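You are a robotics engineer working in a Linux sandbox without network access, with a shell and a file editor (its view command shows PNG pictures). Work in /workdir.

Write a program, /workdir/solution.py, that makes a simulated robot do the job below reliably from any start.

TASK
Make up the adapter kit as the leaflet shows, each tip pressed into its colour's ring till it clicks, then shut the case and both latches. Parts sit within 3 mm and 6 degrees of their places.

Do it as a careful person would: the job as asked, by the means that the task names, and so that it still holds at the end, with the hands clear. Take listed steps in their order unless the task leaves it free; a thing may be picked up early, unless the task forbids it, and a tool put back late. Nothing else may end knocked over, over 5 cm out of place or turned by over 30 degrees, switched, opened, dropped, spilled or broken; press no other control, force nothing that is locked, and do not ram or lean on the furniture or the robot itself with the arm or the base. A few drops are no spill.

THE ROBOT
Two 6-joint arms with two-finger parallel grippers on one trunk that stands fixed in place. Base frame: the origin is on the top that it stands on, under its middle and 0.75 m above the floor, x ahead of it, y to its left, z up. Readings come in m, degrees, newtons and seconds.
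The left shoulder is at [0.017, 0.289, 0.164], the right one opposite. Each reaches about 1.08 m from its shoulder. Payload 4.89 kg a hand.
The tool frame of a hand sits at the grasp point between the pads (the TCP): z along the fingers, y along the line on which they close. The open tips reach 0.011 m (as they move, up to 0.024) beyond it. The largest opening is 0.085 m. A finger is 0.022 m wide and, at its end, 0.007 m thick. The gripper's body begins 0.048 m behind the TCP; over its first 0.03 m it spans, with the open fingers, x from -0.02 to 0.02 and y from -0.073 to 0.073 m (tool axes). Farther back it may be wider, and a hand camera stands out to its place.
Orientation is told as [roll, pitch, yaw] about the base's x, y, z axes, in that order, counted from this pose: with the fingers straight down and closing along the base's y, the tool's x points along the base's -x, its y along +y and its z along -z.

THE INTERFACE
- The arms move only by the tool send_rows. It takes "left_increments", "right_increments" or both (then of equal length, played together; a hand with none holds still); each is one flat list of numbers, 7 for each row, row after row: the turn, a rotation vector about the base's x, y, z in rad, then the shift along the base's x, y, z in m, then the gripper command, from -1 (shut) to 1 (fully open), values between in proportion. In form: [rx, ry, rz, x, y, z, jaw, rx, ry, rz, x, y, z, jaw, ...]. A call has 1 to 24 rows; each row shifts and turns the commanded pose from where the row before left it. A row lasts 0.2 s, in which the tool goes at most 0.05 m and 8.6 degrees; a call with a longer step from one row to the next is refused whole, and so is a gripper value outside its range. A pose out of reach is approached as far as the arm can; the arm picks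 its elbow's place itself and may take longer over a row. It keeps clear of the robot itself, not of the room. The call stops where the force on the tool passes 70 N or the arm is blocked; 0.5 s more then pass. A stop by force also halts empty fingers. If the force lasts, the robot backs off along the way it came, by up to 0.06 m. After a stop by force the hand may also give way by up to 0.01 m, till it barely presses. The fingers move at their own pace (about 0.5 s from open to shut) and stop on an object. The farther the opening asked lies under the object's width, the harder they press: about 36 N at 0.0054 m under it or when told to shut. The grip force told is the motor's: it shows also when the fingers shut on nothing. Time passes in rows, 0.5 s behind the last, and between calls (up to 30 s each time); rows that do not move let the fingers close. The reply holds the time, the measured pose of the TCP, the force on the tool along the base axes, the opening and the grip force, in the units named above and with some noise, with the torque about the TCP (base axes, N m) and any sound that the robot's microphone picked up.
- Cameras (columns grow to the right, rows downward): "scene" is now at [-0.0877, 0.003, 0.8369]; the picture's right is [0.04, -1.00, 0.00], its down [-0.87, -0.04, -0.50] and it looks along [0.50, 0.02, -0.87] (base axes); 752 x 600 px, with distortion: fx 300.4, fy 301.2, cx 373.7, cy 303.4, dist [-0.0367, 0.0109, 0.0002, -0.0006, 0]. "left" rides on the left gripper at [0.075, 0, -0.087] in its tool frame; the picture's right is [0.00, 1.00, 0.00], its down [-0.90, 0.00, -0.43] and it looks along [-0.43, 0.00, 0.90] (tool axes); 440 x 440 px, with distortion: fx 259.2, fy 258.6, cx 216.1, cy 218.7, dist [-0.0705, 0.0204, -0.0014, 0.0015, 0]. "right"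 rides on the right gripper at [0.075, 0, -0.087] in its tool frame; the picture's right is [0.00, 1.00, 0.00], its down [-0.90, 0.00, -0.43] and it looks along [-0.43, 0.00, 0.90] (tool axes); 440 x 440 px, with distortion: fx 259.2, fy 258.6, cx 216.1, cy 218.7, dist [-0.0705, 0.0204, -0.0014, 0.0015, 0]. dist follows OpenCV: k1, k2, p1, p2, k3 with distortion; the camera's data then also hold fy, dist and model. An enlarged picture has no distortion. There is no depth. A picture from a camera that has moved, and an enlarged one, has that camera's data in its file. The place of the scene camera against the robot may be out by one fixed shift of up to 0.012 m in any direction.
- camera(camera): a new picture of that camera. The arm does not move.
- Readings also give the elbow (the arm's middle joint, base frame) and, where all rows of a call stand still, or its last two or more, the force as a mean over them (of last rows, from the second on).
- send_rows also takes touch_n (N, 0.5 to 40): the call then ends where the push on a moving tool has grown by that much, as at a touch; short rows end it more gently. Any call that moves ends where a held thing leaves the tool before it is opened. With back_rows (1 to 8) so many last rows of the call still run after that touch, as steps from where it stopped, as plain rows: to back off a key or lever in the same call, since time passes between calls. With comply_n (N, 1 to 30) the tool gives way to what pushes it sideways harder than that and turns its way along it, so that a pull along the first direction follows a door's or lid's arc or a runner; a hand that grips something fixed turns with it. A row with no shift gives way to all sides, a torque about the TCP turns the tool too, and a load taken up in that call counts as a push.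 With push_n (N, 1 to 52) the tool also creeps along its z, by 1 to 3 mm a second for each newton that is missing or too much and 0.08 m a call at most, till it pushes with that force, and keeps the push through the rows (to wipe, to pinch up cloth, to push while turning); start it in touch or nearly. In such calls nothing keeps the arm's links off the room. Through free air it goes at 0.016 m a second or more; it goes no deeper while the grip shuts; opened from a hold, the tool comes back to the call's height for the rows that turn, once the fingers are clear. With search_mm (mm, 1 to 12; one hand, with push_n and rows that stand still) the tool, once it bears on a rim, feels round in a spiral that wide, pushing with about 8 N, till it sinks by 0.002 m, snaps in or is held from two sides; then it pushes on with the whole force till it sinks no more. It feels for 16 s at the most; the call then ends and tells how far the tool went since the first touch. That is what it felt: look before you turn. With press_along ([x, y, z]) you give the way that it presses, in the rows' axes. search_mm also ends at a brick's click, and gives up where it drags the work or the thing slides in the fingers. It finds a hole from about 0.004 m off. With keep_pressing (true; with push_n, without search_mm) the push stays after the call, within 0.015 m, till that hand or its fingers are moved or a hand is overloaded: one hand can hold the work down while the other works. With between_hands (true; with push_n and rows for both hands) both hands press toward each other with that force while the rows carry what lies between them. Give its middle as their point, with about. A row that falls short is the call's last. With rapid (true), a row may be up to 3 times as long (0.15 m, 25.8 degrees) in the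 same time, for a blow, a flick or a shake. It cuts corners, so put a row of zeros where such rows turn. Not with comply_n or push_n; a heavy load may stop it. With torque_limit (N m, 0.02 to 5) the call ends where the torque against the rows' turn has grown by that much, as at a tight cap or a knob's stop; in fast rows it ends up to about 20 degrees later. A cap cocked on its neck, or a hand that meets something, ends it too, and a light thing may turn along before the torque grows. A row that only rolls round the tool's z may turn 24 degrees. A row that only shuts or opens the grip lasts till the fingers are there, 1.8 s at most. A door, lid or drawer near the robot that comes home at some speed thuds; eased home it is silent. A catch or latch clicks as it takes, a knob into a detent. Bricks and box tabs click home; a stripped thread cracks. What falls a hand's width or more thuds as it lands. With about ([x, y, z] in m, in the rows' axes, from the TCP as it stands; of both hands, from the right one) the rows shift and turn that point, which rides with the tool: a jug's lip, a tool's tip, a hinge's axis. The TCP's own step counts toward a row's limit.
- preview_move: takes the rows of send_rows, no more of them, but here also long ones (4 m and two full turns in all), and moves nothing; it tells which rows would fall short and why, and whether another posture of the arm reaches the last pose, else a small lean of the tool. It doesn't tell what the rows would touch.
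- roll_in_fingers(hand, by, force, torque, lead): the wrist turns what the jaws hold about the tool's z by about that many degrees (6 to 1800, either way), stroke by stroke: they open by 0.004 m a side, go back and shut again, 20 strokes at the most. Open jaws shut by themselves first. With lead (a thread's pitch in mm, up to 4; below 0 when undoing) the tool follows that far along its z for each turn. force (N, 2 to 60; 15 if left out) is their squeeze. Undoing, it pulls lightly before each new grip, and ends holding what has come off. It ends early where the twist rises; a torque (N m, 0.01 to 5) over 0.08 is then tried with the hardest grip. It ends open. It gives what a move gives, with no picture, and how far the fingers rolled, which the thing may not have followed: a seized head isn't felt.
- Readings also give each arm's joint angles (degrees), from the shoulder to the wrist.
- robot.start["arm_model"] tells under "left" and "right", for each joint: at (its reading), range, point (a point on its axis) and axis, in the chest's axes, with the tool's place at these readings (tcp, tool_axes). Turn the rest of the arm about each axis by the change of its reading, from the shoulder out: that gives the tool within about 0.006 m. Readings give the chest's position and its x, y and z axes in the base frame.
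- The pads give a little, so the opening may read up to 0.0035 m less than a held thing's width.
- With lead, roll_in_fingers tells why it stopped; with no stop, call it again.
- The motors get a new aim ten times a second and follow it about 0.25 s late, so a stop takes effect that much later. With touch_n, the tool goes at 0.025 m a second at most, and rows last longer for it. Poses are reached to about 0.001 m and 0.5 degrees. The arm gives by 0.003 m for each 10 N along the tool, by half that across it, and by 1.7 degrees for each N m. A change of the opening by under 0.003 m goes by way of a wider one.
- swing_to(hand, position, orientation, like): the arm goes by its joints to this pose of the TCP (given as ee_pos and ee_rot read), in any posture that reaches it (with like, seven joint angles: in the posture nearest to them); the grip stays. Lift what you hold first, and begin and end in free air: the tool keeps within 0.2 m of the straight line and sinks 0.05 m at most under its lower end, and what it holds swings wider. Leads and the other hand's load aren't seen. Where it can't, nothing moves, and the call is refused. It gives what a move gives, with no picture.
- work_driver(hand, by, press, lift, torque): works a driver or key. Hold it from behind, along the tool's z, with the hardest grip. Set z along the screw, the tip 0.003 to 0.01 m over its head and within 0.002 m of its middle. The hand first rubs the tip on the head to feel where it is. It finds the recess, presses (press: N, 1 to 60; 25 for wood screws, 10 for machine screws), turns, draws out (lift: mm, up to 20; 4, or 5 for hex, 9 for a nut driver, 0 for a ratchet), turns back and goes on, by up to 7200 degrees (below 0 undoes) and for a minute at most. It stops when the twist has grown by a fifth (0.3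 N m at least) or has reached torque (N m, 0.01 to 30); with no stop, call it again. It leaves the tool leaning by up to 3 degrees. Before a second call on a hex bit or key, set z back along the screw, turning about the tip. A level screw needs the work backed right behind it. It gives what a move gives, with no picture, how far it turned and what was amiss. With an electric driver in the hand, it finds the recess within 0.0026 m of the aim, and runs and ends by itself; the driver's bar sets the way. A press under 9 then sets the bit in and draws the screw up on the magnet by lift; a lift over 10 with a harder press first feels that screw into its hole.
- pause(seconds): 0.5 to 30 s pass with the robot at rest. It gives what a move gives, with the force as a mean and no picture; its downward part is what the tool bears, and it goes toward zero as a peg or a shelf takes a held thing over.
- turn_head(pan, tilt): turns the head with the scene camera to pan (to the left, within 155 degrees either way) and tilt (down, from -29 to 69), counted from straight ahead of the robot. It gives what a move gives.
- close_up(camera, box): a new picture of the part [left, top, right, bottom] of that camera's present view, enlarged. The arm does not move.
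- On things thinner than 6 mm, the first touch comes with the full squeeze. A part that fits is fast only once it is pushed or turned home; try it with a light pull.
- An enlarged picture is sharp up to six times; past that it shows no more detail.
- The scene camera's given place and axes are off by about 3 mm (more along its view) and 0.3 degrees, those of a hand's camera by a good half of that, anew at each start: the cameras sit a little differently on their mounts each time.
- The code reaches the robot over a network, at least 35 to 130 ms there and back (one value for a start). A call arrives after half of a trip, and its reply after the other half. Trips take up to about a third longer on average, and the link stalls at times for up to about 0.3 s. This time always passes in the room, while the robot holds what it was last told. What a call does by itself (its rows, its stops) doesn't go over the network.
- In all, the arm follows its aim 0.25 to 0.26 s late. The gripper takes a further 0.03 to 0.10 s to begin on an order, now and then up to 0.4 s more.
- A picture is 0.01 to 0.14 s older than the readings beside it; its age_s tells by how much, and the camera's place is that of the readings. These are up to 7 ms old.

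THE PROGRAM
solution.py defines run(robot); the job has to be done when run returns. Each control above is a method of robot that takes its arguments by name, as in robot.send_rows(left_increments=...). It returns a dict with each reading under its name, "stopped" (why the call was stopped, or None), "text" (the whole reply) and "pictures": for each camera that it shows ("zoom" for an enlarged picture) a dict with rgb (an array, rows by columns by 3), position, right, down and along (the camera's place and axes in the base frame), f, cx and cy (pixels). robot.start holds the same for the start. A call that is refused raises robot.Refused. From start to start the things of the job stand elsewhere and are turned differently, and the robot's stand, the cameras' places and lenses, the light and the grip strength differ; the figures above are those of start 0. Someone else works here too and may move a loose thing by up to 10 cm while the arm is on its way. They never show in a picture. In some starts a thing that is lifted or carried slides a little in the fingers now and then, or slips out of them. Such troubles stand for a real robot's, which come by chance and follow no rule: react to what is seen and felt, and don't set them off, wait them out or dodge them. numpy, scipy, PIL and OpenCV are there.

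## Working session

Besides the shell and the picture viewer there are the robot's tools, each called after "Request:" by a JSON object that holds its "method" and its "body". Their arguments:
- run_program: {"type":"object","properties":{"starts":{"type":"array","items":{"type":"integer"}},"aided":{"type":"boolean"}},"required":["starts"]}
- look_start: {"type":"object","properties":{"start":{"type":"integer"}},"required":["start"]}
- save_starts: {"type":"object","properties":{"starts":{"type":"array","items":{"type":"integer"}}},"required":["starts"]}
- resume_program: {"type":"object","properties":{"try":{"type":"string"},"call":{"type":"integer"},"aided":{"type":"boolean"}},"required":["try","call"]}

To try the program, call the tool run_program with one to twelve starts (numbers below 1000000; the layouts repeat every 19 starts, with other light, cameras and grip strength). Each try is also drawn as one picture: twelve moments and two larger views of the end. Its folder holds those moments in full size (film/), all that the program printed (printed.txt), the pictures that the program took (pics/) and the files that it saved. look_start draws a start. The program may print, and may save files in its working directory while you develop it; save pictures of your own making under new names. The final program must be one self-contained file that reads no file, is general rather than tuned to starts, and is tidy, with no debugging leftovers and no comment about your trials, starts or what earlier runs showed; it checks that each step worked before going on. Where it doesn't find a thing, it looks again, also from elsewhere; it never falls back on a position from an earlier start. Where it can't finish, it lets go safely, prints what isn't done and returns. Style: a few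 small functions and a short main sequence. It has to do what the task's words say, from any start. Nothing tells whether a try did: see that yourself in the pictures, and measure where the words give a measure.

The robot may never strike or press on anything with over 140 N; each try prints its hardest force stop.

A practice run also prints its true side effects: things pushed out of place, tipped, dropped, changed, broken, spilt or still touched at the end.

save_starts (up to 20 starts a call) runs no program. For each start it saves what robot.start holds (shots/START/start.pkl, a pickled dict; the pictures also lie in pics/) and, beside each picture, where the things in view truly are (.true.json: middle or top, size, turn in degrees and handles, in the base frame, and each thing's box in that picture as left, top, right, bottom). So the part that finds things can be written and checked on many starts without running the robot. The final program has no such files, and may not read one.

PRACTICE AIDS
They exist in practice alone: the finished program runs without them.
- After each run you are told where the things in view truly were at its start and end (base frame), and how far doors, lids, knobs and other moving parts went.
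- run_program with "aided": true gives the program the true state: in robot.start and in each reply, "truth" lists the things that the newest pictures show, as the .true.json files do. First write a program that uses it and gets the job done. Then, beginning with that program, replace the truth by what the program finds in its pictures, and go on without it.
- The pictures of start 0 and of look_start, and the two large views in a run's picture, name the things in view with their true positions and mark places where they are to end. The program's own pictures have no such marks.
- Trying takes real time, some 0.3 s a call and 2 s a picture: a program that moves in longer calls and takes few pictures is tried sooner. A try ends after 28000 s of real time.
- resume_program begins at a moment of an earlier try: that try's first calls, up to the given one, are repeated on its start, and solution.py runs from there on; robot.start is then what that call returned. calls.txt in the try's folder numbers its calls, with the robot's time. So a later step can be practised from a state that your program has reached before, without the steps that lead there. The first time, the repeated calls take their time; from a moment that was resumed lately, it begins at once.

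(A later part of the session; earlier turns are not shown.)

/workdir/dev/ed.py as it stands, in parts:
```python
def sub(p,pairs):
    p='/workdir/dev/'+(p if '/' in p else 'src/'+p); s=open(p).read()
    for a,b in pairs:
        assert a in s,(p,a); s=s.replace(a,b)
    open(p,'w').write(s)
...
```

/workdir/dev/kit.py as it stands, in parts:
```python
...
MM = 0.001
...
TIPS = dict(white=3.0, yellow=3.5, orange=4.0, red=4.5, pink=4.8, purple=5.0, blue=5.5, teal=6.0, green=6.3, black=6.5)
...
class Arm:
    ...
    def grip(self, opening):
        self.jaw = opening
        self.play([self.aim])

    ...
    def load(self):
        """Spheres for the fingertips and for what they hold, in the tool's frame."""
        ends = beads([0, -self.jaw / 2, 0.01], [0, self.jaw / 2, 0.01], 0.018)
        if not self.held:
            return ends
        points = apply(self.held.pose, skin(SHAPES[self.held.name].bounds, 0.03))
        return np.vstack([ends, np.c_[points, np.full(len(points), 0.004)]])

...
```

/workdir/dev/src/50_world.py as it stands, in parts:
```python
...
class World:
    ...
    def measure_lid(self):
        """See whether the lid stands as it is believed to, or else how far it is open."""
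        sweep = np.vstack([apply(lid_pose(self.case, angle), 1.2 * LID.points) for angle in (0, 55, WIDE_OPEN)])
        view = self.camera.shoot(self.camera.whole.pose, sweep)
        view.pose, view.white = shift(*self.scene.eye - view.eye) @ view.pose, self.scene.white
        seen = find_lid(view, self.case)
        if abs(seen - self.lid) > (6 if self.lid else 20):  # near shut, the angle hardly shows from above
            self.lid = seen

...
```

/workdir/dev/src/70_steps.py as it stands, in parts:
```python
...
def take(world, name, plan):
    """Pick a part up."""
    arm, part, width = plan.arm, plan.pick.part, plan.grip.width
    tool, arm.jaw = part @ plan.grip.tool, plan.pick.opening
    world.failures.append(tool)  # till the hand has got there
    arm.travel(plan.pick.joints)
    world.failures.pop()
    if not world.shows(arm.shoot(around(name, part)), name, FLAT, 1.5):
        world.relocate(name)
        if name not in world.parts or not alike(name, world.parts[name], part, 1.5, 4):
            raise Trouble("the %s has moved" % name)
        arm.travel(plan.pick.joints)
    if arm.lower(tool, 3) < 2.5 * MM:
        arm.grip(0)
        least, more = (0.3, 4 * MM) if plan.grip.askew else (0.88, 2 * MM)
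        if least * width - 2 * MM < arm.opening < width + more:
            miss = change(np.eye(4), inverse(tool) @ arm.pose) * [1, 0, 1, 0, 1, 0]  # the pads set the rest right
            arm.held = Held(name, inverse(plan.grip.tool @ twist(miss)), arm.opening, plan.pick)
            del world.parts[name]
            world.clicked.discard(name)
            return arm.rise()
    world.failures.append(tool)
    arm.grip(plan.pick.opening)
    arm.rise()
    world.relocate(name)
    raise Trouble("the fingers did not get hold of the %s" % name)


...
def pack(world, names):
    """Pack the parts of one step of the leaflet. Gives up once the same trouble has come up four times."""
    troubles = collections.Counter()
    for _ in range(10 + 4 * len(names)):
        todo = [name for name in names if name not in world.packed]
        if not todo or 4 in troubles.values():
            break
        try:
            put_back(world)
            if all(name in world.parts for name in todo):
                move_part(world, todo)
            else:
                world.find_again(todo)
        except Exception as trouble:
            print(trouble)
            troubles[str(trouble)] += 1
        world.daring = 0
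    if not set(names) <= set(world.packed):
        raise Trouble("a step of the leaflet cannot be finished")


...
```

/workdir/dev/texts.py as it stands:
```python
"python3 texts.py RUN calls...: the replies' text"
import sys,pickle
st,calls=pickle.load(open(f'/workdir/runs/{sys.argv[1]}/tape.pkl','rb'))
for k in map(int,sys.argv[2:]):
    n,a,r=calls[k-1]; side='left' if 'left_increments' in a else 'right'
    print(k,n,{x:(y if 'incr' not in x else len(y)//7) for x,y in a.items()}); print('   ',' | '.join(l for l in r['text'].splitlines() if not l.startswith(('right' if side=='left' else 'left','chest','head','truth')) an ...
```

```bash
cd /workdir/dev; export OMP_NUM_THREADS=1; python3 texts.py 039_start104 296 297 322 323 337 338 352 | cut -c1-520; cat tapepics.py | head -20; python3 tapepics.py 039_start104 4 1 292 293 300 302 319 326 332 334 ; f=../runs/039_start123/log.txt; a=$(grep -n "push_case" $f | head -1 | cut -d: -f1); sed -n "$((a-8)),$((a+40))p" $f | grep -v "fit shows\|rate " | cut -c1-180
```

```text
296 send_rows {'right_increments': 1}
    time: 679.6 | right_ee_pos: [0.454, -0.3672, 0.0302] | right_ee_rot: [0.0, -30.0, -90.4] | right_wrist_force: [-0.1, 0.2, -0.7] | right_mean force: [-0.22, -0.33, -0.06] | right_torque: [0.0, 0.0, 0.04] | right_opening: 0.0 | right_grasp_force: 30.9 | right_joint angles: [5.7, 13.7, 0.0, 133.9, 144.0, 119.8, 97.1] | right_elbow: [0.1604, -0.4029, 0.576] | right joints allow a turn about the tool's z of: [70.0, -270.0]
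297 send_rows {'right_increments': 1}
    time: 680.6 | right_ee_pos: [0.454, -0.3672, 0.0302] | right_ee_rot: [-0.1, -30.0, -90.4] | right_wrist_force: [0.7, 0.5, -0.6] | right_mean force: [0.11, 0.0, 0.06] | right_torque: [0.01, 0.04, 0.01] | right_opening: 0.0167 | right_grasp_force: 0.0 | right_joint angles: [5.7, 13.7, 0.0, 133.9, 144.0, 119.8, 97.1] | right_elbow: [0.1604, -0.4029, 0.576] | right joints allow a turn about the tool's z of: [70.0, -270.0]
322 send_rows {'right_increments': 1}
    time: 753.0 | right_ee_pos: [0.4941, -0.2876, 0.0274] | right_ee_rot: [-0.3, -19.9, -2.1] | right_wrist_force: [0.2, 0.4, 2.5] | right_mean force: [-0.74, 0.07, 1.79] | right_torque: [-0.02, 0.0, 0.02] | right_opening: 0.0238 | right_grasp_force: 37.5 | right_joint angles: [0.4, 13.1, 0.0, 142.5, 175.5, 91.1, 2.4] | right_elbow: [0.158, -0.4115, 0.578] | right joints allow a turn about the tool's z of: [170.0, -170.0]
323 send_rows {'right_increments': 1}
    time: 753.9 | right_ee_pos: [0.4939, -0.2879, 0.0265] | right_ee_rot: [0.0, -20.0, -2.2] | right_wrist_force: [-0.3, 0.1, -0.3] | right_mean force: [-0.38, 0.2, 0.69] | right_torque: [0.01, 0.01, 0.03] | right_opening: 0.0469 | right_grasp_force: 0.1 | right_joint angles: [0.2, 13.3, 0.0, 142.6, 176.0, 90.8, 2.3] | right_elbow: [0.1559, -0.4145, 0.58] | right joints allow a turn about the tool's z of: [170.0, -170.0]
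337 send_rows {'right_increments': 1}
    time: 807.2 | right_ee_pos: [0.4962, -0.2936, 0.0288] | right_ee_rot: [0.3, -35.2, 0.0] | right_wrist_force: [0.0, 0.2, 2.1] | right_mean force: [-0.48, 0.16, 1.93] | right_torque: [-0.03, -0.04, 0.01] | right_opening: 0.0238 | right_grasp_force: 36.6 | right_joint angles: [-1.7, 22.2, 0.0, 150.4, 207.8, 88.7, -1.4] | right_elbow: [0.2248, -0.4176, 0.5607] | right joints allow a turn about the tool's z of: [170.0, -170.0]
338 send_rows {'right_increments': 1}
    time: 808.2 | right_ee_pos: [0.4964, -0.2934, 0.0278] | right_ee_rot: [0.3, -35.2, 0.0] | right_wrist_force: [0.4, -0.4, 0.7] | right_mean force: [0.03, 0.17, 0.79] | right_torque: [0.01, -0.01, 0.01] | right_opening: 0.0473 | right_grasp_force: 0.0 | right_joint angles: [-1.7, 22.5, 0.0, 150.4, 208.1, 88.7, -1.4] | right_elbow: [0.2243, -0.4177, 0.5581] | right joints allow a turn about the tool's z of: [170.0, -170.0]
352 send_rows {'right_increments': 1}
    time: 869.0 | right_ee_pos: [0.4986, -0.3003, 0.0277] | right_ee_rot: [-0.2, -35.0, 8.9] | right_wrist_force: [0.0, 0.2, -0.4] | right_mean force: [-0.09, 0.11, 0.05] | right_torque: [-0.02, 0.01, -0.02] | right_opening: 0.0327 | right_grasp_force: 37.5 | right_joint angles: [-6.9, 21.7, 0.0, 151.4, 207.1, 81.2, -13.0] | right_elbow: [0.2162, -0.4296, 0.5598] | right joints allow a turn about the tool's z of: [180.0, -160.0]
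"tapepics.py RUN cols scale calls..: pictures of these calls -> out/o.png"
import sys,pickle,os,cv2,numpy as np
from common import tile,save
s,calls=pickle.load(open(f'/workdir/runs/{sys.argv[1]}/tape.pkl','rb')); k=float(sys.argv[3]); ims=[]
for i in map(int,sys.argv[4:]):
    for p in calls[i-1][2]['pictures'].values():
        im=cv2.imdecode(p['rgb'],1); im=np.uint8(np.clip(im*1.25,0,255)); f=440*k/im.shape[0]
        im=cv2.resize(im,None,fx=f,fy=f,interpolation=cv2.INTER_AREA); cv2.putText(im,str(i),(3,16),0,0.6,(255,0,0),2); ims.append(im)
if os.path.exists('/workdir/out/o.png'): os.remove('/workdir/out/o.png')
save('o.png',tile(ims,int(sys.argv[2])))
 413 1110 choose (_,green) -> (None,False) 3s
 413 1110 choose (_,green) -> (None,False) 6s
 413 1110 choose (_,green) -> (None,False) 6s
 417 1153     play l 11 {'touch_n': 3} True miss [0.2, -0.0, 1.3] F [-0.5, 0.3, 0.1] open 0.0001
 417 1153 lower (left,[430.5 13.1 31.2 y166 t180],3) -> 0.001 
 418 1158     play l 20 {'touch_n': 15} True miss [-0.1, 0.2, 0.3] F [0.4, 0.8, 0.2] open 0.0001
 427 1163 find_lid (_,[269.0 132.0 -0.0 y166 t0]) -> 96.693 
 427 1163 look_over (_) -> None 4s
 427 1163 push_case (_,_) -> True 40s
 427 1163 move_part (_,(green)) -> None 67s
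 427 1163 put_back (_) -> None 
 427 1163 choose (_,green) -> (Plan(right 2.6+3.5+2.9 p145 w12 o26),False) 13s
 427 1163 choose (_,green) -> (Plan(right 2.6+3.5+2.9 p145 w12 o26),False) 11s
 427 1163 choose (_,green) -> (Plan(right 2.6+3.5+2.9 p145 w12 o26),False) 11s
 427 1163 next_move (_,(green)) -> (green,Plan(right 2.6+3.5+2.9 p145 w12 o26),False) 35s
 427 1163 choose (_,green) -> (Plan(right 2.8+2.6+2.1 p125 w12 o26),False) 11s
 427 1163 choose (_,green) -> (Plan(right 1.6+2.6+1.7 p105 w12 o26),False) 10s
 427 1163 tip_lid (_,(green),_) -> False 21s
 431 1204     play r 11 {'touch_n': 3} True miss [0.7, 0.4, -0.2] F [0.4, 0.1, -0.4] open 0.0261
 431 1204 lower (right,[394.6 -117.2 24.7 y85 t125],3) -> -0.0 
 433 1206 take (_,green,Plan(right 2.6+3.5+2.9 p145 w12 o26)) -> None 
 434 1208 carry (right,green,[-8.302, 1.386, 132.977, 85.493, 60.691, 23.147]) -> None 
 436 1213     send_rows {'touch_n': 2.5} stopped: stopped in row 13 (right hand): the force on the tool changed by as much as was asked []
 436 1213     play r 13 {'touch_n': 2.5} False miss [0.5, 0.5, 2.4] F [-0.3, -0.1, -0.3] open 0.0124
 436 1213 lower (right,[291.4 -198.3 40.4 y135 t125],2.5) -> -0.001 
 442 1220 recognise .. -> ((0.706,green,[283.6 -189.5 21.9 y-134 t90],..),0.266) 
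 442 1220     found green 0.71 
 442 1220 inspect (_,green,[283.4 -189.4 21.3 y-86 t90]) -> (0.706,green,[283.6 -189.5 21.9 y-134 t90],..) 
 442 1220 set_down (_,right,green,_) -> None 
 442 1220 move_part (_,(green)) -> None 58s
 442 1220 put_back (_) -> None 
 442 1220 choose (_,green) -> (Plan(right 1.4+0.9+1.1 p90 w12 o26),False) 9s
 442 1220 choose (_,green) -> (Plan(right 1.4+0.9+1.1 p90 w12 o26),False) 11s
 442 1220 choose (_,green) -> (Plan(right 1.4+0.9+1.1 p90 w12 o26),False) 12s
 442 1220 next_move (_,(green)) -> (green,Plan(right 1.4+0.9+1.1 p90 w12 o26),False) 32s
 442 1220 choose (_,green) -> (Plan(right 0.9+1.7+1.7 p90 w12 o26),False) 9s
 442 1220 choose (_,green) -> (Plan(right 2.2+2.1+1.8 p60 w12 o26),False) 10s
 445 1256     play r 11 {'touch_n': 3} True miss [0.4, 0.2, -0.0] F [1.1, 0.3, 0.3] open 0.0
 445 1256 lower (right,[203.8 -121.7 216.2 y-104 t180],3) -> -0.0 
 447 1259 swing_lid (_,70) -> True 
 455 1262 find_lid (_,[269.0 132.0 -0.0 y166 t0]) -> 71.879 
 455 1262 look_over (_) -> None 4s
 455 1262 tip_lid (_,(green),_) -> True 24s
 455 1262 move_part (_,(green)) -> None 55s
 455 1262 put_back (_) -> None 
 455 1262 choose (_,green) -> (Plan(right 2.2+2.1+1.8 p60 w12 o26),False) 9s
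 455 1262 next_move (_,(green)) -> (green,Plan(right 2.2+2.1+1.8 p60 w12 o26),False) 9s
```

View /workdir/out/o.png

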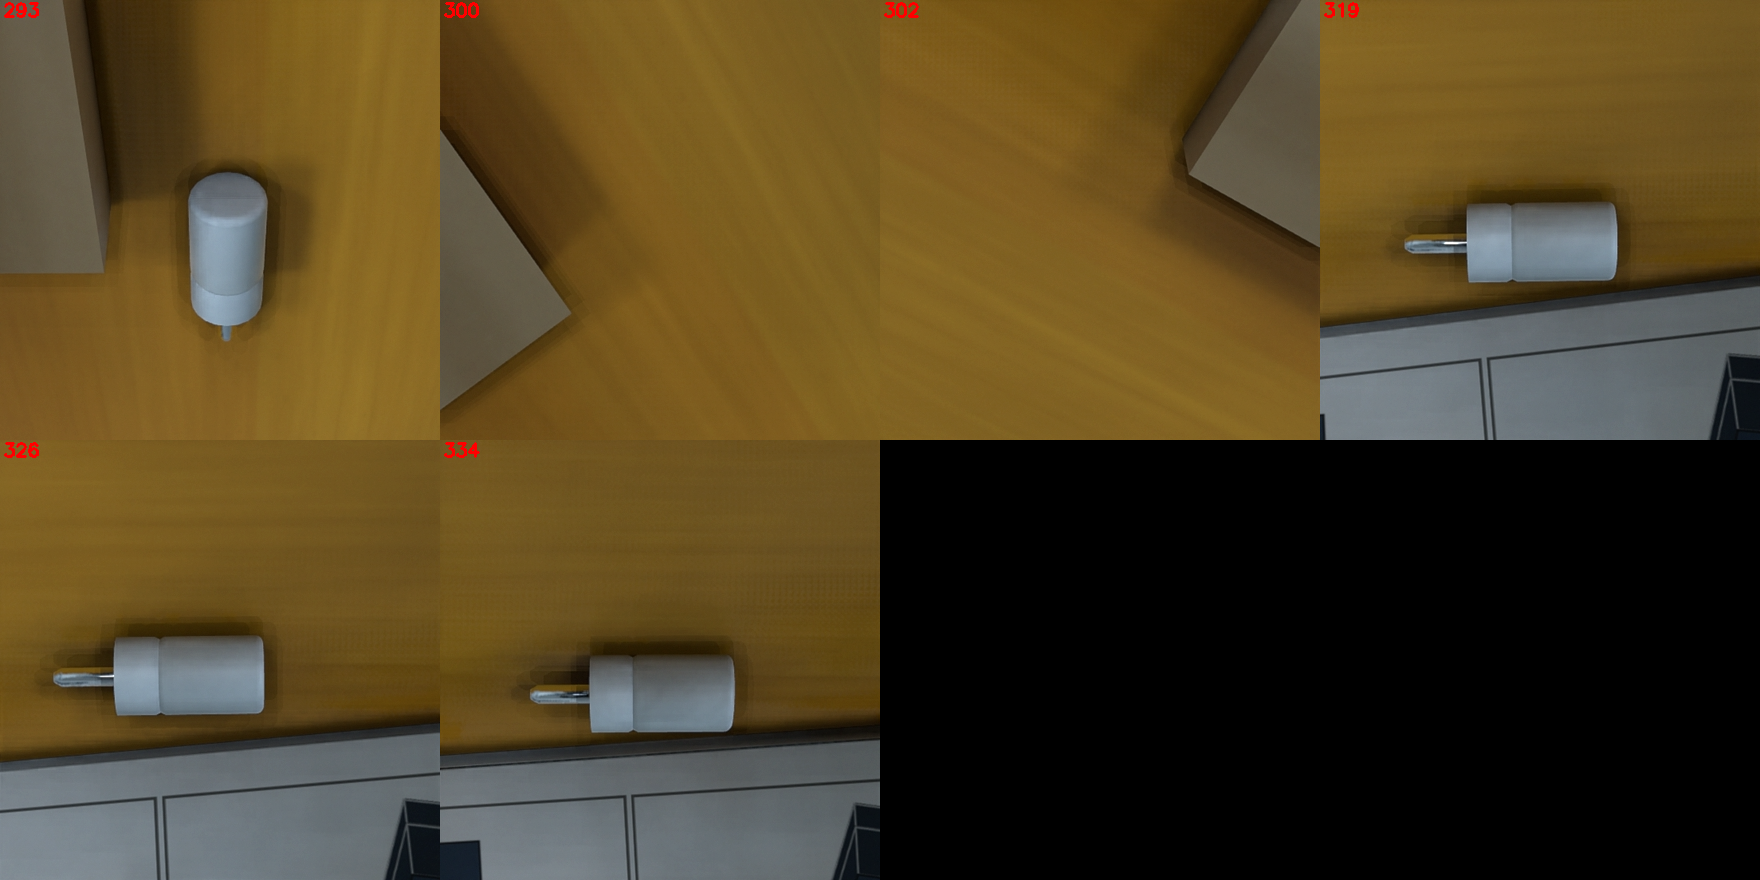

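```bash
cd /workdir/dev; export OMP_NUM_THREADS=1; python3 - <<'E'
from ed import *
sub('70_steps.py',[("""        least, more = (0.3, 4 * MM) if plan.grip.askew else (0.88, 2 * MM)
        if least * width - 2 * MM < arm.opening < width + more:
""","""        body = min(width, 23 * MM) if name in TIPS else width  # a pad may pass by a tip's pin
        least, more = (0.3, 4 * MM) if plan.grip.askew else (0.88, 2 * MM)
        if least * body - 2 * MM < arm.opening < width + more:
"""),("same trouble has come up four times","same trouble has come up six times"),("4 in troubles.values()","6 in troubles.values()")])
sub('50_world.py',[("(6 if self.lid else 20)","(2.5 if self.lid else 20)")])
E
./build.sh; cat final_truth.py; python3 - <<'E'
import pickle
s,calls=pickle.load(open('/workdir/runs/039_start114/tape.pkl','rb'))
last={}
for i,(n,k,c) in enumerate(calls):
    for t in c.get('truth') or []:
        if t['name'] in('kit case','black car plug','white power brick'):
            v=(t['centre'],t.get('yaw'))
            if last.get(t['name'])!=v and i>150: print(i+1,n,t['name'],v)
            last[t['name']]=v
E
```

```text
"last known true pose of every part against its seat (aided runs)"
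import sys,pickle,glob
from kit import *
NAME={'white power brick':'brick','tied white lead':'lead','black car plug':'car plug','round pin mains head':'EU','three pin mains head':'UK','flat pin mains head':'US','slant pin mains head':'AU','kit case':'case',**{c+' barrel tip':c for c in TIPS}}
for f in sorted(sum([glob.glob(f'/workdir/runs/{p}/tape.pkl') for p in sys.argv[1:]],[])):
    st,calls=pickle.load(open(f,'rb')); last={}
    for n,a,r in calls:
        t={NAME.get(x['name'],x['name']):x for x in r.get('truth') or []}
        if 'case' in t:
            for k in t:
                if k in ORDER: last[k]=t[k],t['case']
    out={}
    for k,(x,c) in last.items():
        C=shift(*c['centre'][:2])@turn('z',c['yaw'])@shift(y=-0.062); p=apply(inverse(C),x['centre'])/MM
        pts=SHAPES[k].points; g=apply(seat(k),(pts.min(0)+pts.max(0))/2)/MM
        dy=(x.get('yaw',0)-c['yaw']+180)%360-180
        if k not in('UK','AU','car plug'): dy=(dy+90)%180-90
        if k in TIPS: dy=0
        if np.hypot(*(p-g)[:2])>2.3 or abs(p[2]-g[2])>1.2 or x.get('tilt',0)>2 or abs(dy)>2: out[k]=(p-g).round(1).tolist(),x.get('tilt'),dy
    print(f.split('/')[-2],len(last),out)
214 send_rows black car plug ([0.231, 0.479, 0.012], 11.0)
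215 send_rows black car plug ([0.231, 0.479, 0.07], 11.0)
216 send_rows black car plug ([0.299, 0.028, 0.08], -92.0)
218 send_rows black car plug ([0.298, 0.028, 0.057], -92.0)
219 send_rows black car plug ([0.297, 0.027, 0.02], -92.0)
390 send_rows black car plug ([0.298, 0.026, 0.02], -91.0)
431 send_rows black car plug ([0.299, 0.026, 0.02], -91.0)
452 send_rows kit case ([0.31, 0.126, 0.011], -91.0)
452 send_rows white power brick ([0.368, 0.193, 0.023], 89.0)
```

Request:
{"method": "run_program", "body": {"starts": [207,208,209,210,211,212,213,214,215,216,217,218], "aided": false}}

```text
start 207: the program ran to its end; ended at 914 s after 423 calls; force stops 0; side effects: none; picture: runs/040_start207/film.png
truly, at the start (base frame, m): kit case middle [0.355, 0.05, 0.011], turned -90.0 degrees; white power brick middle [0.401, 0.369, 0.019], turned -74.0 degrees; tied white lead middle [0.298, 0.338, 0.016], turned 61.0 degrees; black car plug middle [0.219, 0.423, 0.012], turned -163.0 degrees; slant pin mains head middle [0.451, -0.146, 0.028], turned 37.0 degrees; round pin mains head middle [0.414, -0.298, 0.041], turned 137.0 degrees; flat pin mains head middle [0.25, -0.395, 0.018], turned -73.0 degrees; three pin mains head middle [0.331, -0.239, 0.037], turned -95.0 degrees; white barrel tip middle [0.255, -0.213, 0.023], turned -143.0 degrees; yellow barrel tip middle [0.45, -0.354, 0.017], turned -95.0 degrees; orange barrel tip middle [0.363, -0.464, 0.017], turned -55.0 degrees; red barrel tip middle [0.308, -0.383, 0.017], turned 123.0 degrees; purple barrel tip middle [0.356, -0.115, 0.017], turned -7.0 degrees; blue barrel tip middle [0.224, 0.023, 0.017], turned -155.0 degrees; teal barrel tip middle [0.206, -0.176, 0.017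], turned -70.0 degrees; green barrel tip middle [0.486, -0.317, 0.017], turned 156.0 degrees
truly, at the end (base frame, m): kit case middle [0.354, 0.051, 0.011], turned -90.0 degrees; white power brick middle [0.409, 0.119, 0.023], turned -90.0 degrees; slant pin mains head middle [0.344, 0.012, 0.027], turned -90.0 degrees; round pin mains head middle [0.344, 0.162, 0.033], turned 90.0 degrees; three pin mains head middle [0.344, 0.112, 0.029], turned -90.0 degrees; purple barrel tip middle [0.293, 0.038, 0.026], turned -21.0 degrees; green barrel tip middle [0.293, -0.04, 0.026], turned -95.0 degrees
the white has moved
The kit is packed, shut and latched.

start 208: the program ran to its end; ended at 1137 s after 516 calls; force stops 0; side effects: none; picture: runs/040_start208/film.png
truly, at the start (base frame, m): kit case middle [0.355, 0.1, 0.011], turned -90.0 degrees; white power brick middle [0.43, 0.402, 0.019], turned -78.0 degrees; tied white lead middle [0.293, 0.495, 0.012], turned -6.0 degrees; black car plug middle [0.281, 0.356, 0.016], turned -88.0 degrees; slant pin mains head middle [0.458, -0.214, 0.024], turned -90.0 degrees; round pin mains head middle [0.296, -0.195, 0.041], turned -60.0 degrees; three pin mains head middle [0.351, -0.29, 0.037], turned 80.0 degrees; white barrel tip middle [0.271, -0.412, 0.006], turned 109.0 degrees; yellow barrel tip middle [0.388, -0.068, 0.017], turned -46.0 degrees; orange barrel tip middle [0.311, -0.078, 0.017], turned 0.0 degrees; red barrel tip middle [0.374, -0.342, 0.017], turned 123.0 degrees; pink barrel tip middle [0.341, -0.064, 0.006], turned -3.0 degrees; purple barrel tip middle [0.227, -0.037, 0.017], turned -24.0 degrees; blue barrel tip middle [0.215, -0.227, 0.017], turned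 -83.0 degrees; teal barrel tip middle [0.208, -0.16, 0.006], turned 79.0 degrees; green barrel tip middle [0.328, -0.369, 0.017], turned 109.0 degrees
truly, at the end (base frame, m): kit case middle [0.355, 0.1, 0.011], turned -90.0 degrees; slant pin mains head middle [0.346, 0.061, 0.027], turned -90.0 degrees; round pin mains head middle [0.347, 0.211, 0.033], turned -90.0 degrees; three pin mains head middle [0.345, 0.161, 0.029], turned -90.0 degrees; yellow barrel tip middle [0.294, 0.191, 0.026], turned 124.0 degrees; orange barrel tip middle [0.294, 0.165, 0.026], turned 11.0 degrees; pink barrel tip middle [0.294, 0.113, 0.026], turned 52.0 degrees
the AU has slipped out of the fingers
the pink has moved
the orange has moved
the yellow has moved
the pink has slipped out of the fingers
The kit is packed, shut and latched.

start 209: the program ran to its end; ended at 1003 s after 481 calls; force stops 0; side effects: none; picture: runs/040_start209/film.png
truly, at the start (base frame, m): kit case middle [0.31, 0.126, 0.011], turned -92.0 degrees; white power brick middle [0.346, 0.375, 0.019], turned -89.0 degrees; tied white lead middle [0.277, 0.371, 0.016], turned -92.0 degrees; slant pin mains head middle [0.161, 0.124, 0.019], turned 11.0 degrees; flat pin mains head middle [0.198, -0.065, 0.025], turned -91.0 degrees; three pin mains head middle [0.351, -0.313, 0.037], turned 65.0 degrees; white barrel tip middle [0.381, -0.402, 0.006], turned 62.0 degrees; yellow barrel tip middle [0.154, 0.025, 0.017], turned -30.0 degrees; red barrel tip middle [0.398, -0.195, 0.017], turned -25.0 degrees; pink barrel tip middle [0.158, -0.177, 0.017], turned -16.0 degrees; purple barrel tip middle [0.26, -0.2, 0.023], turned -90.0 degrees; blue barrel tip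 middle [0.398, -0.074, 0.017], turned -140.0 degrees; teal barrel tip middle [0.306, -0.325, 0.017], turned 171.0 degrees; green barrel tip middle [0.409, -0.333, 0.017], turned -110.0 degrees; black barrel tip middle [0.149, 0.056, 0.006], turned 99.0 degrees; kit case lid middle [0.476, 0.121, 0.109], turned to 108.0 degrees (shut 0.0, open 108.0)
truly, at the end (base frame, m): kit case middle [0.307, 0.123, 0.011], turned -90.0 degrees
truly, parts that move: kit case lid turns from 0 (shut) to 108 (open) degrees: 108 at the start, -0 to 108 on the way, -0 at the end; right orange latch turns from 0 (shut) to 80 (open) degrees: 80 at the start, 0.2 to 80 on the way, 0.2 at the end; left orange latch turns from 0 (shut) to 80 (open) degrees: 80 at the start, 0.2 to 80 on the way, 0.2 at the end
the fingers did not get hold of the lead
The kit is packed, shut and latched.

start 210: the program ran to its end; ended at 934 s after 420 calls; force stops 0; side effects: none; picture: runs/040_start210/film.png
truly, at the start (base frame, m): kit case middle [0.307, 0.122, 0.011], turned -87.0 degrees; white power brick middle [0.349, 0.355, 0.019], turned -102.0 degrees; tied white lead middle [0.277, 0.371, 0.016], turned -92.0 degrees; slant pin mains head middle [0.405, -0.146, 0.025], turned 90.0 degrees; round pin mains head middle [0.314, -0.099, 0.041], turned -30.0 degrees; flat pin mains head middle [0.341, -0.364, 0.018], turned 118.0 degrees; three pin mains head middle [0.31, -0.246, 0.037], turned 112.0 degrees; white barrel tip middle [0.171, -0.074, 0.006], turned -69.0 degrees; yellow barrel tip middle [0.281, -0.331, 0.017], turned -90.0 degrees; orange barrel tip middle [0.409, -0.199, 0.017], turned -98.0 degrees; red barrel tip middle [0.401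, -0.242, 0.017], turned -56.0 degrees; pink barrel tip middle [0.407, -0.354, 0.017], turned 134.0 degrees; purple barrel tip middle [0.156, -0.236, 0.006], turned -88.0 degrees; blue barrel tip middle [0.153, 0.128, 0.017], turned -7.0 degrees; teal barrel tip middle [0.399, -0.103, 0.017], turned 11.0 degrees; green barrel tip middle [0.159, -0.12, 0.017], turned 126.0 degrees
truly, at the end (base frame, m): kit case middle [0.307, 0.122, 0.011], turned -87.0 degrees; slant pin mains head middle [0.299, 0.083, 0.027], turned -87.0 degrees; orange barrel tip middle [0.243, 0.184, 0.026], turned -35.0 degrees; teal barrel tip middle [0.248, 0.055, 0.026], turned 101.0 degrees
The kit is packed, shut and latched.

start 211: the program ran to its end; ended at 831 s after 407 calls; force stops 0; side effects: none; picture: runs/040_start211/film.png
truly, at the start (base frame, m): kit case middle [0.341, 0.066, 0.011], turned -94.0 degrees; white power brick middle [0.398, 0.32, 0.019], turned -88.0 degrees; tied white lead middle [0.327, 0.347, 0.016], turned -104.0 degrees; black car plug middle [0.258, 0.345, 0.016], turned -124.0 degrees; slant pin mains head middle [0.453, -0.178, 0.027], turned -67.0 degrees; round pin mains head middle [0.306, -0.138, 0.041], turned 25.0 degrees; flat pin mains head middle [0.239, -0.206, 0.034], turned 116.0 degrees; white barrel tip middle [0.425, -0.442, 0.006], turned 126.0 degrees; yellow barrel tip middle [0.304, -0.413, 0.017], turned -174.0 degrees; orange barrel tip middle [0.295, -0.381, 0.017], turned 3.0 degrees; red barrel tip middle [0.456, -0.308, 0.017], turned 112.0 degrees; purple barrel tip middle [0.444, -0.27, 0.017], turned -15.0 degrees; teal barrel tip middle [0.45, -0.227, 0.017], turned -2.0 degrees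; green barrel tip middle [0.357, -0.118, 0.017], turned -31.0 degrees; black barrel tip middle [0.258, -0.118, 0.006], turned -178.0 degrees; kit case lid middle [0.506, 0.054, 0.109], turned to 108.0 degrees (shut 0.0, open 108.0)
truly, at the end (base frame, m): kit case middle [0.34, 0.067, 0.011], turned -94.0 degrees; white power brick middle [0.4, 0.131, 0.023], turned 86.0 degrees; tied white lead middle [0.39, -0.007, 0.02], turned 86.0 degrees; slant pin mains head middle [0.328, 0.028, 0.027], turned -94.0 degrees; round pin mains head middle [0.338, 0.179, 0.033], turned -94.0 degrees; flat pin mains head middle [0.332, 0.078, 0.026], turned 86.0 degrees; red barrel tip middle [0.282, 0.11, 0.026], turned -130.0 degrees; purple barrel tip middle [0.278, 0.058, 0.026], turned 75.0 degrees; teal barrel tip middle [0.274, 0.006, 0.026], turned 98.0 degrees; green barrel tip middle [0.272, -0.02, 0.026], turned -40.0 degrees; black barrel tip middle [0.27, -0.045, 0.026], turned -15.0 degrees
truly, parts that move: kit case lid turns from 0 (shut) to 108 (open) degrees: 108 at the start, 108 to 108 on the way, 108 at the end; right orange latch turns from 0 (shut) to 80 (open) degrees: 80 at the start, 80 to 80 on the way, 80 at the end; left orange latch turns from 0 (shut) to 80 (open) degrees: 80 at the start, 80 to 80 on the way, 80 at the end
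The kit is packed, shut and latched.

start 212: the program ran to its end; ended at 844 s after 405 calls; force stops 0; side effects: none; picture: runs/040_start212/film.png
truly, at the start (base frame, m): kit case middle [0.367, 0.067, 0.011], turned 85.0 degrees; white power brick middle [0.416, 0.36, 0.019], turned -96.0 degrees; tied white lead middle [0.347, 0.364, 0.016], turned -99.0 degrees; black car plug middle [0.257, 0.339, 0.016], turned 87.0 degrees; slant pin mains head middle [0.416, -0.242, 0.035], turned 2.0 degrees; round pin mains head middle [0.428, -0.415, 0.025], turned -65.0 degrees; flat pin mains head middle [0.199, -0.228, 0.026], turned 34.0 degrees; three pin mains head middle [0.403, -0.138, 0.037], turned 164.0 degrees; white barrel tip middle [0.205, -0.284, 0.006], turned -82.0 degrees; yellow barrel tip middle [0.46, -0.278, 0.017], turned -162.0 degrees; orange barrel tip middle [0.213, -0.343, 0.017], turned 122.0 degrees; red barrel tip middle [0.214, -0.115, 0.017], turned 126.0 degrees; purple barrel tip middle [0.309, -0.29, 0.023], turned 40.0 degrees; blue barrel tip middle [0.321, -0.467, 0.017], turned -56.0 degrees; green barrel tip middle [0.383, -0.385, 0.017], turned -56.0 degrees; black barrel tip middle [0.339, -0.377, 0.017], turned 69.0 degrees
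truly, at the end (base frame, m): kit case middle [0.365, 0.066, 0.011], turned 86.0 degrees; white power brick middle [0.304, 0.002, 0.023], turned 86.0 degrees; tied white lead middle [0.316, 0.14, 0.02], turned 85.0 degrees; slant pin mains head middle [0.378, 0.104, 0.027], turned 86.0 degrees; round pin mains head middle [0.366, -0.045, 0.033], turned 86.0 degrees; flat pin mains head middle [0.374, 0.055, 0.026], turned 85.0 degrees; three pin mains head middle [0.37, 0.005, 0.029], turned 85.0 degrees; white barrel tip middle [0.417, -0.055, 0.026], turned -146.0 degrees; yellow barrel tip middle [0.419, -0.029, 0.026], turned -80.0 degrees; orange barrel tip middle [0.421, -0.003, 0.026], turned -121.0 degrees; red barrel tip middle [0.423, 0.023, 0.026], turned 74.0 degrees; purple barrel tip middle [0.427, 0.075, 0.026], turned 10.0 degrees; green barrel tip middle [0.434, 0.152, 0.026], turned 112.0 degrees; black barrel tip middle [0.436, 0.178, 0.026], turned 42.0 degrees
The kit is packed, shut and latched.

start 213: the program ran to its end; ended at 823 s after 409 calls; force stops 0; side effects: none; picture: runs/040_start213/film.png
truly, at the start (base frame, m): kit case middle [0.355, 0.05, 0.011], turned -90.0 degrees; white power brick middle [0.396, 0.325, 0.019], turned -89.0 degrees; tied white lead middle [0.479, 0.278, 0.012], turned -89.0 degrees; black car plug middle [0.199, 0.407, 0.012], turned 109.0 degrees; slant pin mains head middle [0.324, -0.311, 0.035], turned 83.0 degrees; round pin mains head middle [0.38, -0.108, 0.029], turned 96.0 degrees; flat pin mains head middle [0.202, -0.181, 0.025], turned -178.0 degrees; three pin mains head middle [0.401, -0.393, 0.028], turned 139.0 degrees; white barrel tip middle [0.211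, -0.101, 0.006], turned -71.0 degrees; orange barrel tip middle [0.46, -0.192, 0.017], turned 65.0 degrees; red barrel tip middle [0.455, -0.155, 0.017], turned 178.0 degrees; pink barrel tip middle [0.459, -0.356, 0.017], turned 24.0 degrees; purple barrel tip middle [0.308, -0.116, 0.006], turned 0.0 degrees; blue barrel tip middle [0.256, -0.406, 0.017], turned -140.0 degrees; teal barrel tip middle [0.295, -0.44, 0.017], turned -39.0 degrees; green barrel tip middle [0.207, 0.121, 0.017], turned 89.0 degrees
truly, at the end (base frame, m): kit case middle [0.354, 0.053, 0.011], turned -91.0 degrees; white power brick middle [0.41, 0.119, 0.023], turned 89.0 degrees; tied white lead middle [0.409, -0.018, 0.02], turned -91.0 degrees; round pin mains head middle [0.346, 0.164, 0.033], turned 89.0 degrees; orange barrel tip middle [0.294, 0.119, 0.026], turned 180.0 degrees; red barrel tip middle [0.293, 0.093, 0.026], turned 83.0 degrees
The kit is packed, shut and latched.

start 214: the program ran to its end; ended at 1898 s after 703 calls; force stops 0; side effects: tape roll was pushed out of place; kit lid is still touched; picture: runs/040_start214/film.png
truly, at the start (base frame, m): kit case middle [0.354, 0.07, 0.011], turned -87.0 degrees; white power brick middle [0.35, 0.314, 0.019], turned 63.0 degrees; tied white lead middle [0.206, 0.434, 0.012], turned -85.0 degrees; black car plug middle [0.271, 0.347, 0.016], turned -92.0 degrees; slant pin mains head middle [0.311, -0.175, 0.035], turned -27.0 degrees; round pin mains head middle [0.197, -0.315, 0.032], turned -123.0 degrees; flat pin mains head middle [0.368, -0.338, 0.034], turned 52.0 degrees; white barrel tip middle [0.254, -0.123, 0.006], turned -73.0 degrees; yellow barrel tip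 middle [0.454, -0.179, 0.017], turned -166.0 degrees; orange barrel tip middle [0.215, -0.189, 0.017], turned -173.0 degrees; red barrel tip middle [0.202, -0.148, 0.017], turned -151.0 degrees; pink barrel tip middle [0.449, -0.337, 0.017], turned -7.0 degrees; purple barrel tip middle [0.345, -0.418, 0.017], turned 28.0 degrees; blue barrel tip middle [0.225, -0.116, 0.017], turned -157.0 degrees; teal barrel tip middle [0.297, -0.412, 0.017], turned 45.0 degrees; green barrel tip middle [0.446, -0.47, 0.017], turned -42.0 degrees
truly, at the end (base frame, m): kit case middle [0.222, 0.306, 0.011], turned -82.0 degrees; white power brick middle [0.268, 0.38, 0.023], turned -82.0 degrees; black car plug middle [0.227, 0.206, 0.02], turned -82.0 degrees; slant pin mains head middle [0.218, 0.266, 0.027], turned -82.0 degrees; round pin mains head middle [0.198, 0.414, 0.033], turned 98.0 degrees; flat pin mains head middle [0.211, 0.315, 0.026], turned 98.0 degrees; white barrel tip middle [0.254, -0.123, 0.006], turned -73.0 degrees; yellow barrel tip middle [0.383, -0.23, 0.022], turned -90.0 degrees; orange barrel tip middle [0.152, 0.362, 0.026], turned -80.0 degrees; red barrel tip middle [0.156, 0.336, 0.026], turned 116.0 degrees; pink barrel tip middle [0.16, 0.31, 0.026], turned -34.0 degrees; purple barrel tip middle [0.345, -0.418, 0.017], turned 28.0 degrees; blue barrel tip middle [0.282, -0.229, 0.033], turned -143.0 degrees; teal barrel tip middle [0.297, -0.412, 0.017], turned 45.0 degrees; green barrel tip middle [0.446, -0.47, 0.017], turned -42.0 degrees; black barrel tip middle [0.353, -0.122, 0.017], turned 153.0 degrees
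the pink has slipped out of the fingers
the case has moved
the case is not to be seen
a step of the leaflet cannot be finished
Not done: yellow, white, black, green, teal, blue, purple, lid, first latch, second latch

start 215: the program ran to its end; ended at 867 s after 433 calls; force stops 0; side effects: none; picture: runs/040_start215/film.png
truly, at the start (base frame, m): kit case middle [0.355, 0.05, 0.011], turned -90.0 degrees; white power brick middle [0.382, 0.343, 0.019], turned -91.0 degrees; tied white lead middle [0.313, 0.342, 0.016], turned -94.0 degrees; black car plug middle [0.481, 0.277, 0.012], turned 100.0 degrees; slant pin mains head middle [0.241, -0.14, 0.035], turned 72.0 degrees; round pin mains head middle [0.464, -0.321, 0.031], turned -30.0 degrees; three pin mains head middle [0.294, -0.268, 0.037], turned -20.0 degrees; white barrel tip middle [0.195, -0.257, 0.006], turned 89.0 degrees; yellow barrel tip middle [0.214, -0.197, 0.017], turned 130.0 degrees; red barrel tip middle [0.222, 0.011, 0.017], turned 130.0 degrees; pink barrel tip middle [0.43, -0.456, 0.017], turned -21.0 degrees; purple barrel tip middle [0.368, -0.115, 0.006], turned 179.0 degrees; blue barrel tip middle [0.318, -0.122, 0.017], turned 45.0 degrees; teal barrel tip middle [0.294, -0.411, 0.017], turned 31.0 degrees; green barrel tip middle [0.208, 0.06, 0.017], turned -48.0 degrees; black barrel tip middle [0.211, -0.045, 0.017], turned 89.0 degrees
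truly, at the end (base frame, m): kit case middle [0.355, 0.05, 0.011], turned -90.0 degrees; white power brick middle [0.411, 0.118, 0.023], turned 90.0 degrees; black car plug middle [0.346, -0.049, 0.02], turned -90.0 degrees; round pin mains head middle [0.347, 0.16, 0.033], turned -90.0 degrees; purple barrel tip middle [0.294, 0.037, 0.026], turned 123.0 degrees
The kit is packed, shut and latched.

start 216: the program ran to its end; ended at 941 s after 470 calls; force stops 0; side effects: none; picture: runs/040_start216/film.png
truly, at the start (base frame, m): kit case middle [0.355, 0.05, 0.011], turned -90.0 degrees; white power brick middle [0.383, 0.342, 0.019], turned -84.0 degrees; tied white lead middle [0.315, 0.332, 0.016], turned -87.0 degrees; black car plug middle [0.463, 0.384, 0.012], turned -93.0 degrees; slant pin mains head middle [0.471, -0.345, 0.017], turned -97.0 degrees; round pin mains head middle [0.429, -0.28, 0.041], turned 138.0 degrees; three pin mains head middle [0.358, -0.313, 0.037], turned 13.0 degrees; white barrel tip middle [0.216, -0.059, 0.006], turned 96.0 degrees; orange barrel tip middle [0.424, -0.399, 0.017], turned -71.0 degrees; red barrel tip middle [0.352, -0.372, 0.017], turned 38.0 degrees; pink barrel tip middle [0.454, -0.149, 0.006], turned 88.0 degrees; purple barrel tip middle [0.392, -0.383, 0.017], turned -141.0 degrees; blue barrel tip middle [0.454, -0.197, 0.017], turned 163.0 degrees; teal barrel tip middle [0.196, -0.272, 0.006], turned 90.0 degrees; green barrel tip middle [0.225, -0.116, 0.017], turned -165.0 degrees; black barrel tip middle [0.345, -0.443, 0.017], turned -31.0 degrees
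truly, at the end (base frame, m): kit case middle [0.352, 0.049, 0.011], turned -90.0 degrees; white power brick middle [0.408, 0.117, 0.023], turned 90.0 degrees; black car plug middle [0.343, -0.05, 0.02], turned -89.0 degrees; pink barrel tip middle [0.291, 0.062, 0.026], turned -104.0 degrees; blue barrel tip middle [0.291, 0.01, 0.026], turned -110.0 degrees
The kit is packed, shut and latched.

start 217: the program ran to its end; ended at 925 s after 463 calls; force stops 0; side effects: none; picture: runs/040_start217/film.png
truly, at the start (base frame, m): kit case middle [0.355, 0.072, 0.011], turned -87.0 degrees; white power brick middle [0.43, 0.329, 0.019], turned -89.0 degrees; tied white lead middle [0.361, 0.325, 0.016], turned -92.0 degrees; black car plug middle [0.301, 0.334, 0.016], turned -87.0 degrees; slant pin mains head middle [0.393, -0.397, 0.019], turned 90.0 degrees; round pin mains head middle [0.458, -0.314, 0.033], turned -123.0 degrees; flat pin mains head middle [0.228, -0.243, 0.034], turned 103.0 degrees; three pin mains head middle [0.461, -0.244, 0.027], turned 80.0 degrees; yellow barrel tip middle [0.404, -0.468, 0.017], turned 70.0 degrees; orange barrel tip middle [0.206, -0.193, 0.017], turned 77.0 degrees; red barrel tip middle [0.207, -0.074, 0.017], turned -123.0 degrees; purple barrel tip middle [0.294, -0.112, 0.006], turned -174.0 degrees; green barrel tip middle [0.381, -0.119, 0.017], turned -159.0 degrees; black barrel tip middle [0.202, -0.006, 0.017], turned -102.0 degrees; kit case lid middle [0.521, 0.08, 0.109], turned to 108.0 degrees (shut 0.0, open 108.0); kit leaflet middle [0.603, -0.304, 0.133], turned -91.0 degrees
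truly, at the end (base frame, m): kit case middle [0.351, 0.072, 0.011], turned -88.0 degrees; slant pin mains head middle [0.343, 0.033, 0.027], turned -88.0 degrees; round pin mains head middle [0.337, 0.183, 0.033], turned 92.0 degrees; three pin mains head middle [0.339, 0.132, 0.029], turned -88.0 degrees; purple barrel tip middle [0.29, 0.056, 0.026], turned 89.0 degrees; green barrel tip middle [0.294, -0.022, 0.026], turned -164.0 degrees
truly, parts that move: kit case lid turns from 0 (shut) to 108 (open) degrees: 108 at the start, 108 to 108 on the way, 108 at the end; right orange latch turns from 0 (shut) to 80 (open) degrees: 80 at the start, 80 to 80 on the way, 80 at the end; left orange latch turns from 0 (shut) to 80 (open) degrees: 80 at the start, 80 to 80 on the way, 80 at the end; small flat box lid turns from 0 (shut) to 170 (open) degrees: -0 at the start, -0 to -0 on the way, -0 at the end
the pink has slipped out of the fingers
the pink has slipped out of the fingers
The kit is packed, shut and latched.

start 218: the program ran to its end; ended at 1270 s after 513 calls; force stops 0; side effects: none; picture: runs/040_start218/film.png
truly, at the start (base frame, m): kit case middle [0.275, 0.067, 0.011], turned 165.0 degrees; white power brick middle [0.425, 0.309, 0.019], turned -88.0 degrees; tied white lead middle [0.356, 0.304, 0.016], turned -91.0 degrees; black car plug middle [0.27, 0.336, 0.016], turned 93.0 degrees; slant pin mains head middle [0.451, -0.211, 0.028], turned -69.0 degrees; round pin mains head middle [0.383, -0.178, 0.041], turned -90.0 degrees; flat pin mains head middle [0.307, -0.409, 0.018], turned 131.0 degrees; three pin mains head middle [0.395, -0.391, 0.021], turned -154.0 degrees; white barrel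 tip middle [0.454, -0.375, 0.006], turned 179.0 degrees; yellow barrel tip middle [0.43, -0.443, 0.017], turned -159.0 degrees; orange barrel tip middle [0.425, -0.106, 0.017], turned 118.0 degrees; red barrel tip middle [0.465, -0.054, 0.017], turned 119.0 degrees; purple barrel tip middle [0.21, -0.22, 0.017], turned -146.0 degrees; blue barrel tip middle [0.201, -0.19, 0.017], turned -77.0 degrees; teal barrel tip middle [0.205, -0.27, 0.017], turned -123.0 degrees; green barrel tip middle [0.395, -0.11, 0.006], turned 176.0 degrees
truly, at the end (base frame, m): kit case middle [0.256, 0.071, 0.011], turned 166.0 degrees; white power brick middle [0.31, 0.001, 0.023], turned 166.0 degrees; tied white lead middle [0.176, 0.035, 0.02], turned 166.0 degrees; slant pin mains head middle [0.22, 0.09, 0.027], turned 166.0 degrees; round pin mains head middle [0.367, 0.054, 0.033], turned 166.0 degrees; orange barrel tip middle [0.334, 0.115, 0.026], turned 110.0 degrees; red barrel tip middle [0.309, 0.121, 0.026], turned -74.0 degrees; green barrel tip middle [0.183, 0.152, 0.026], turned -111.0 degrees
The kit is packed, shut and latched.
```

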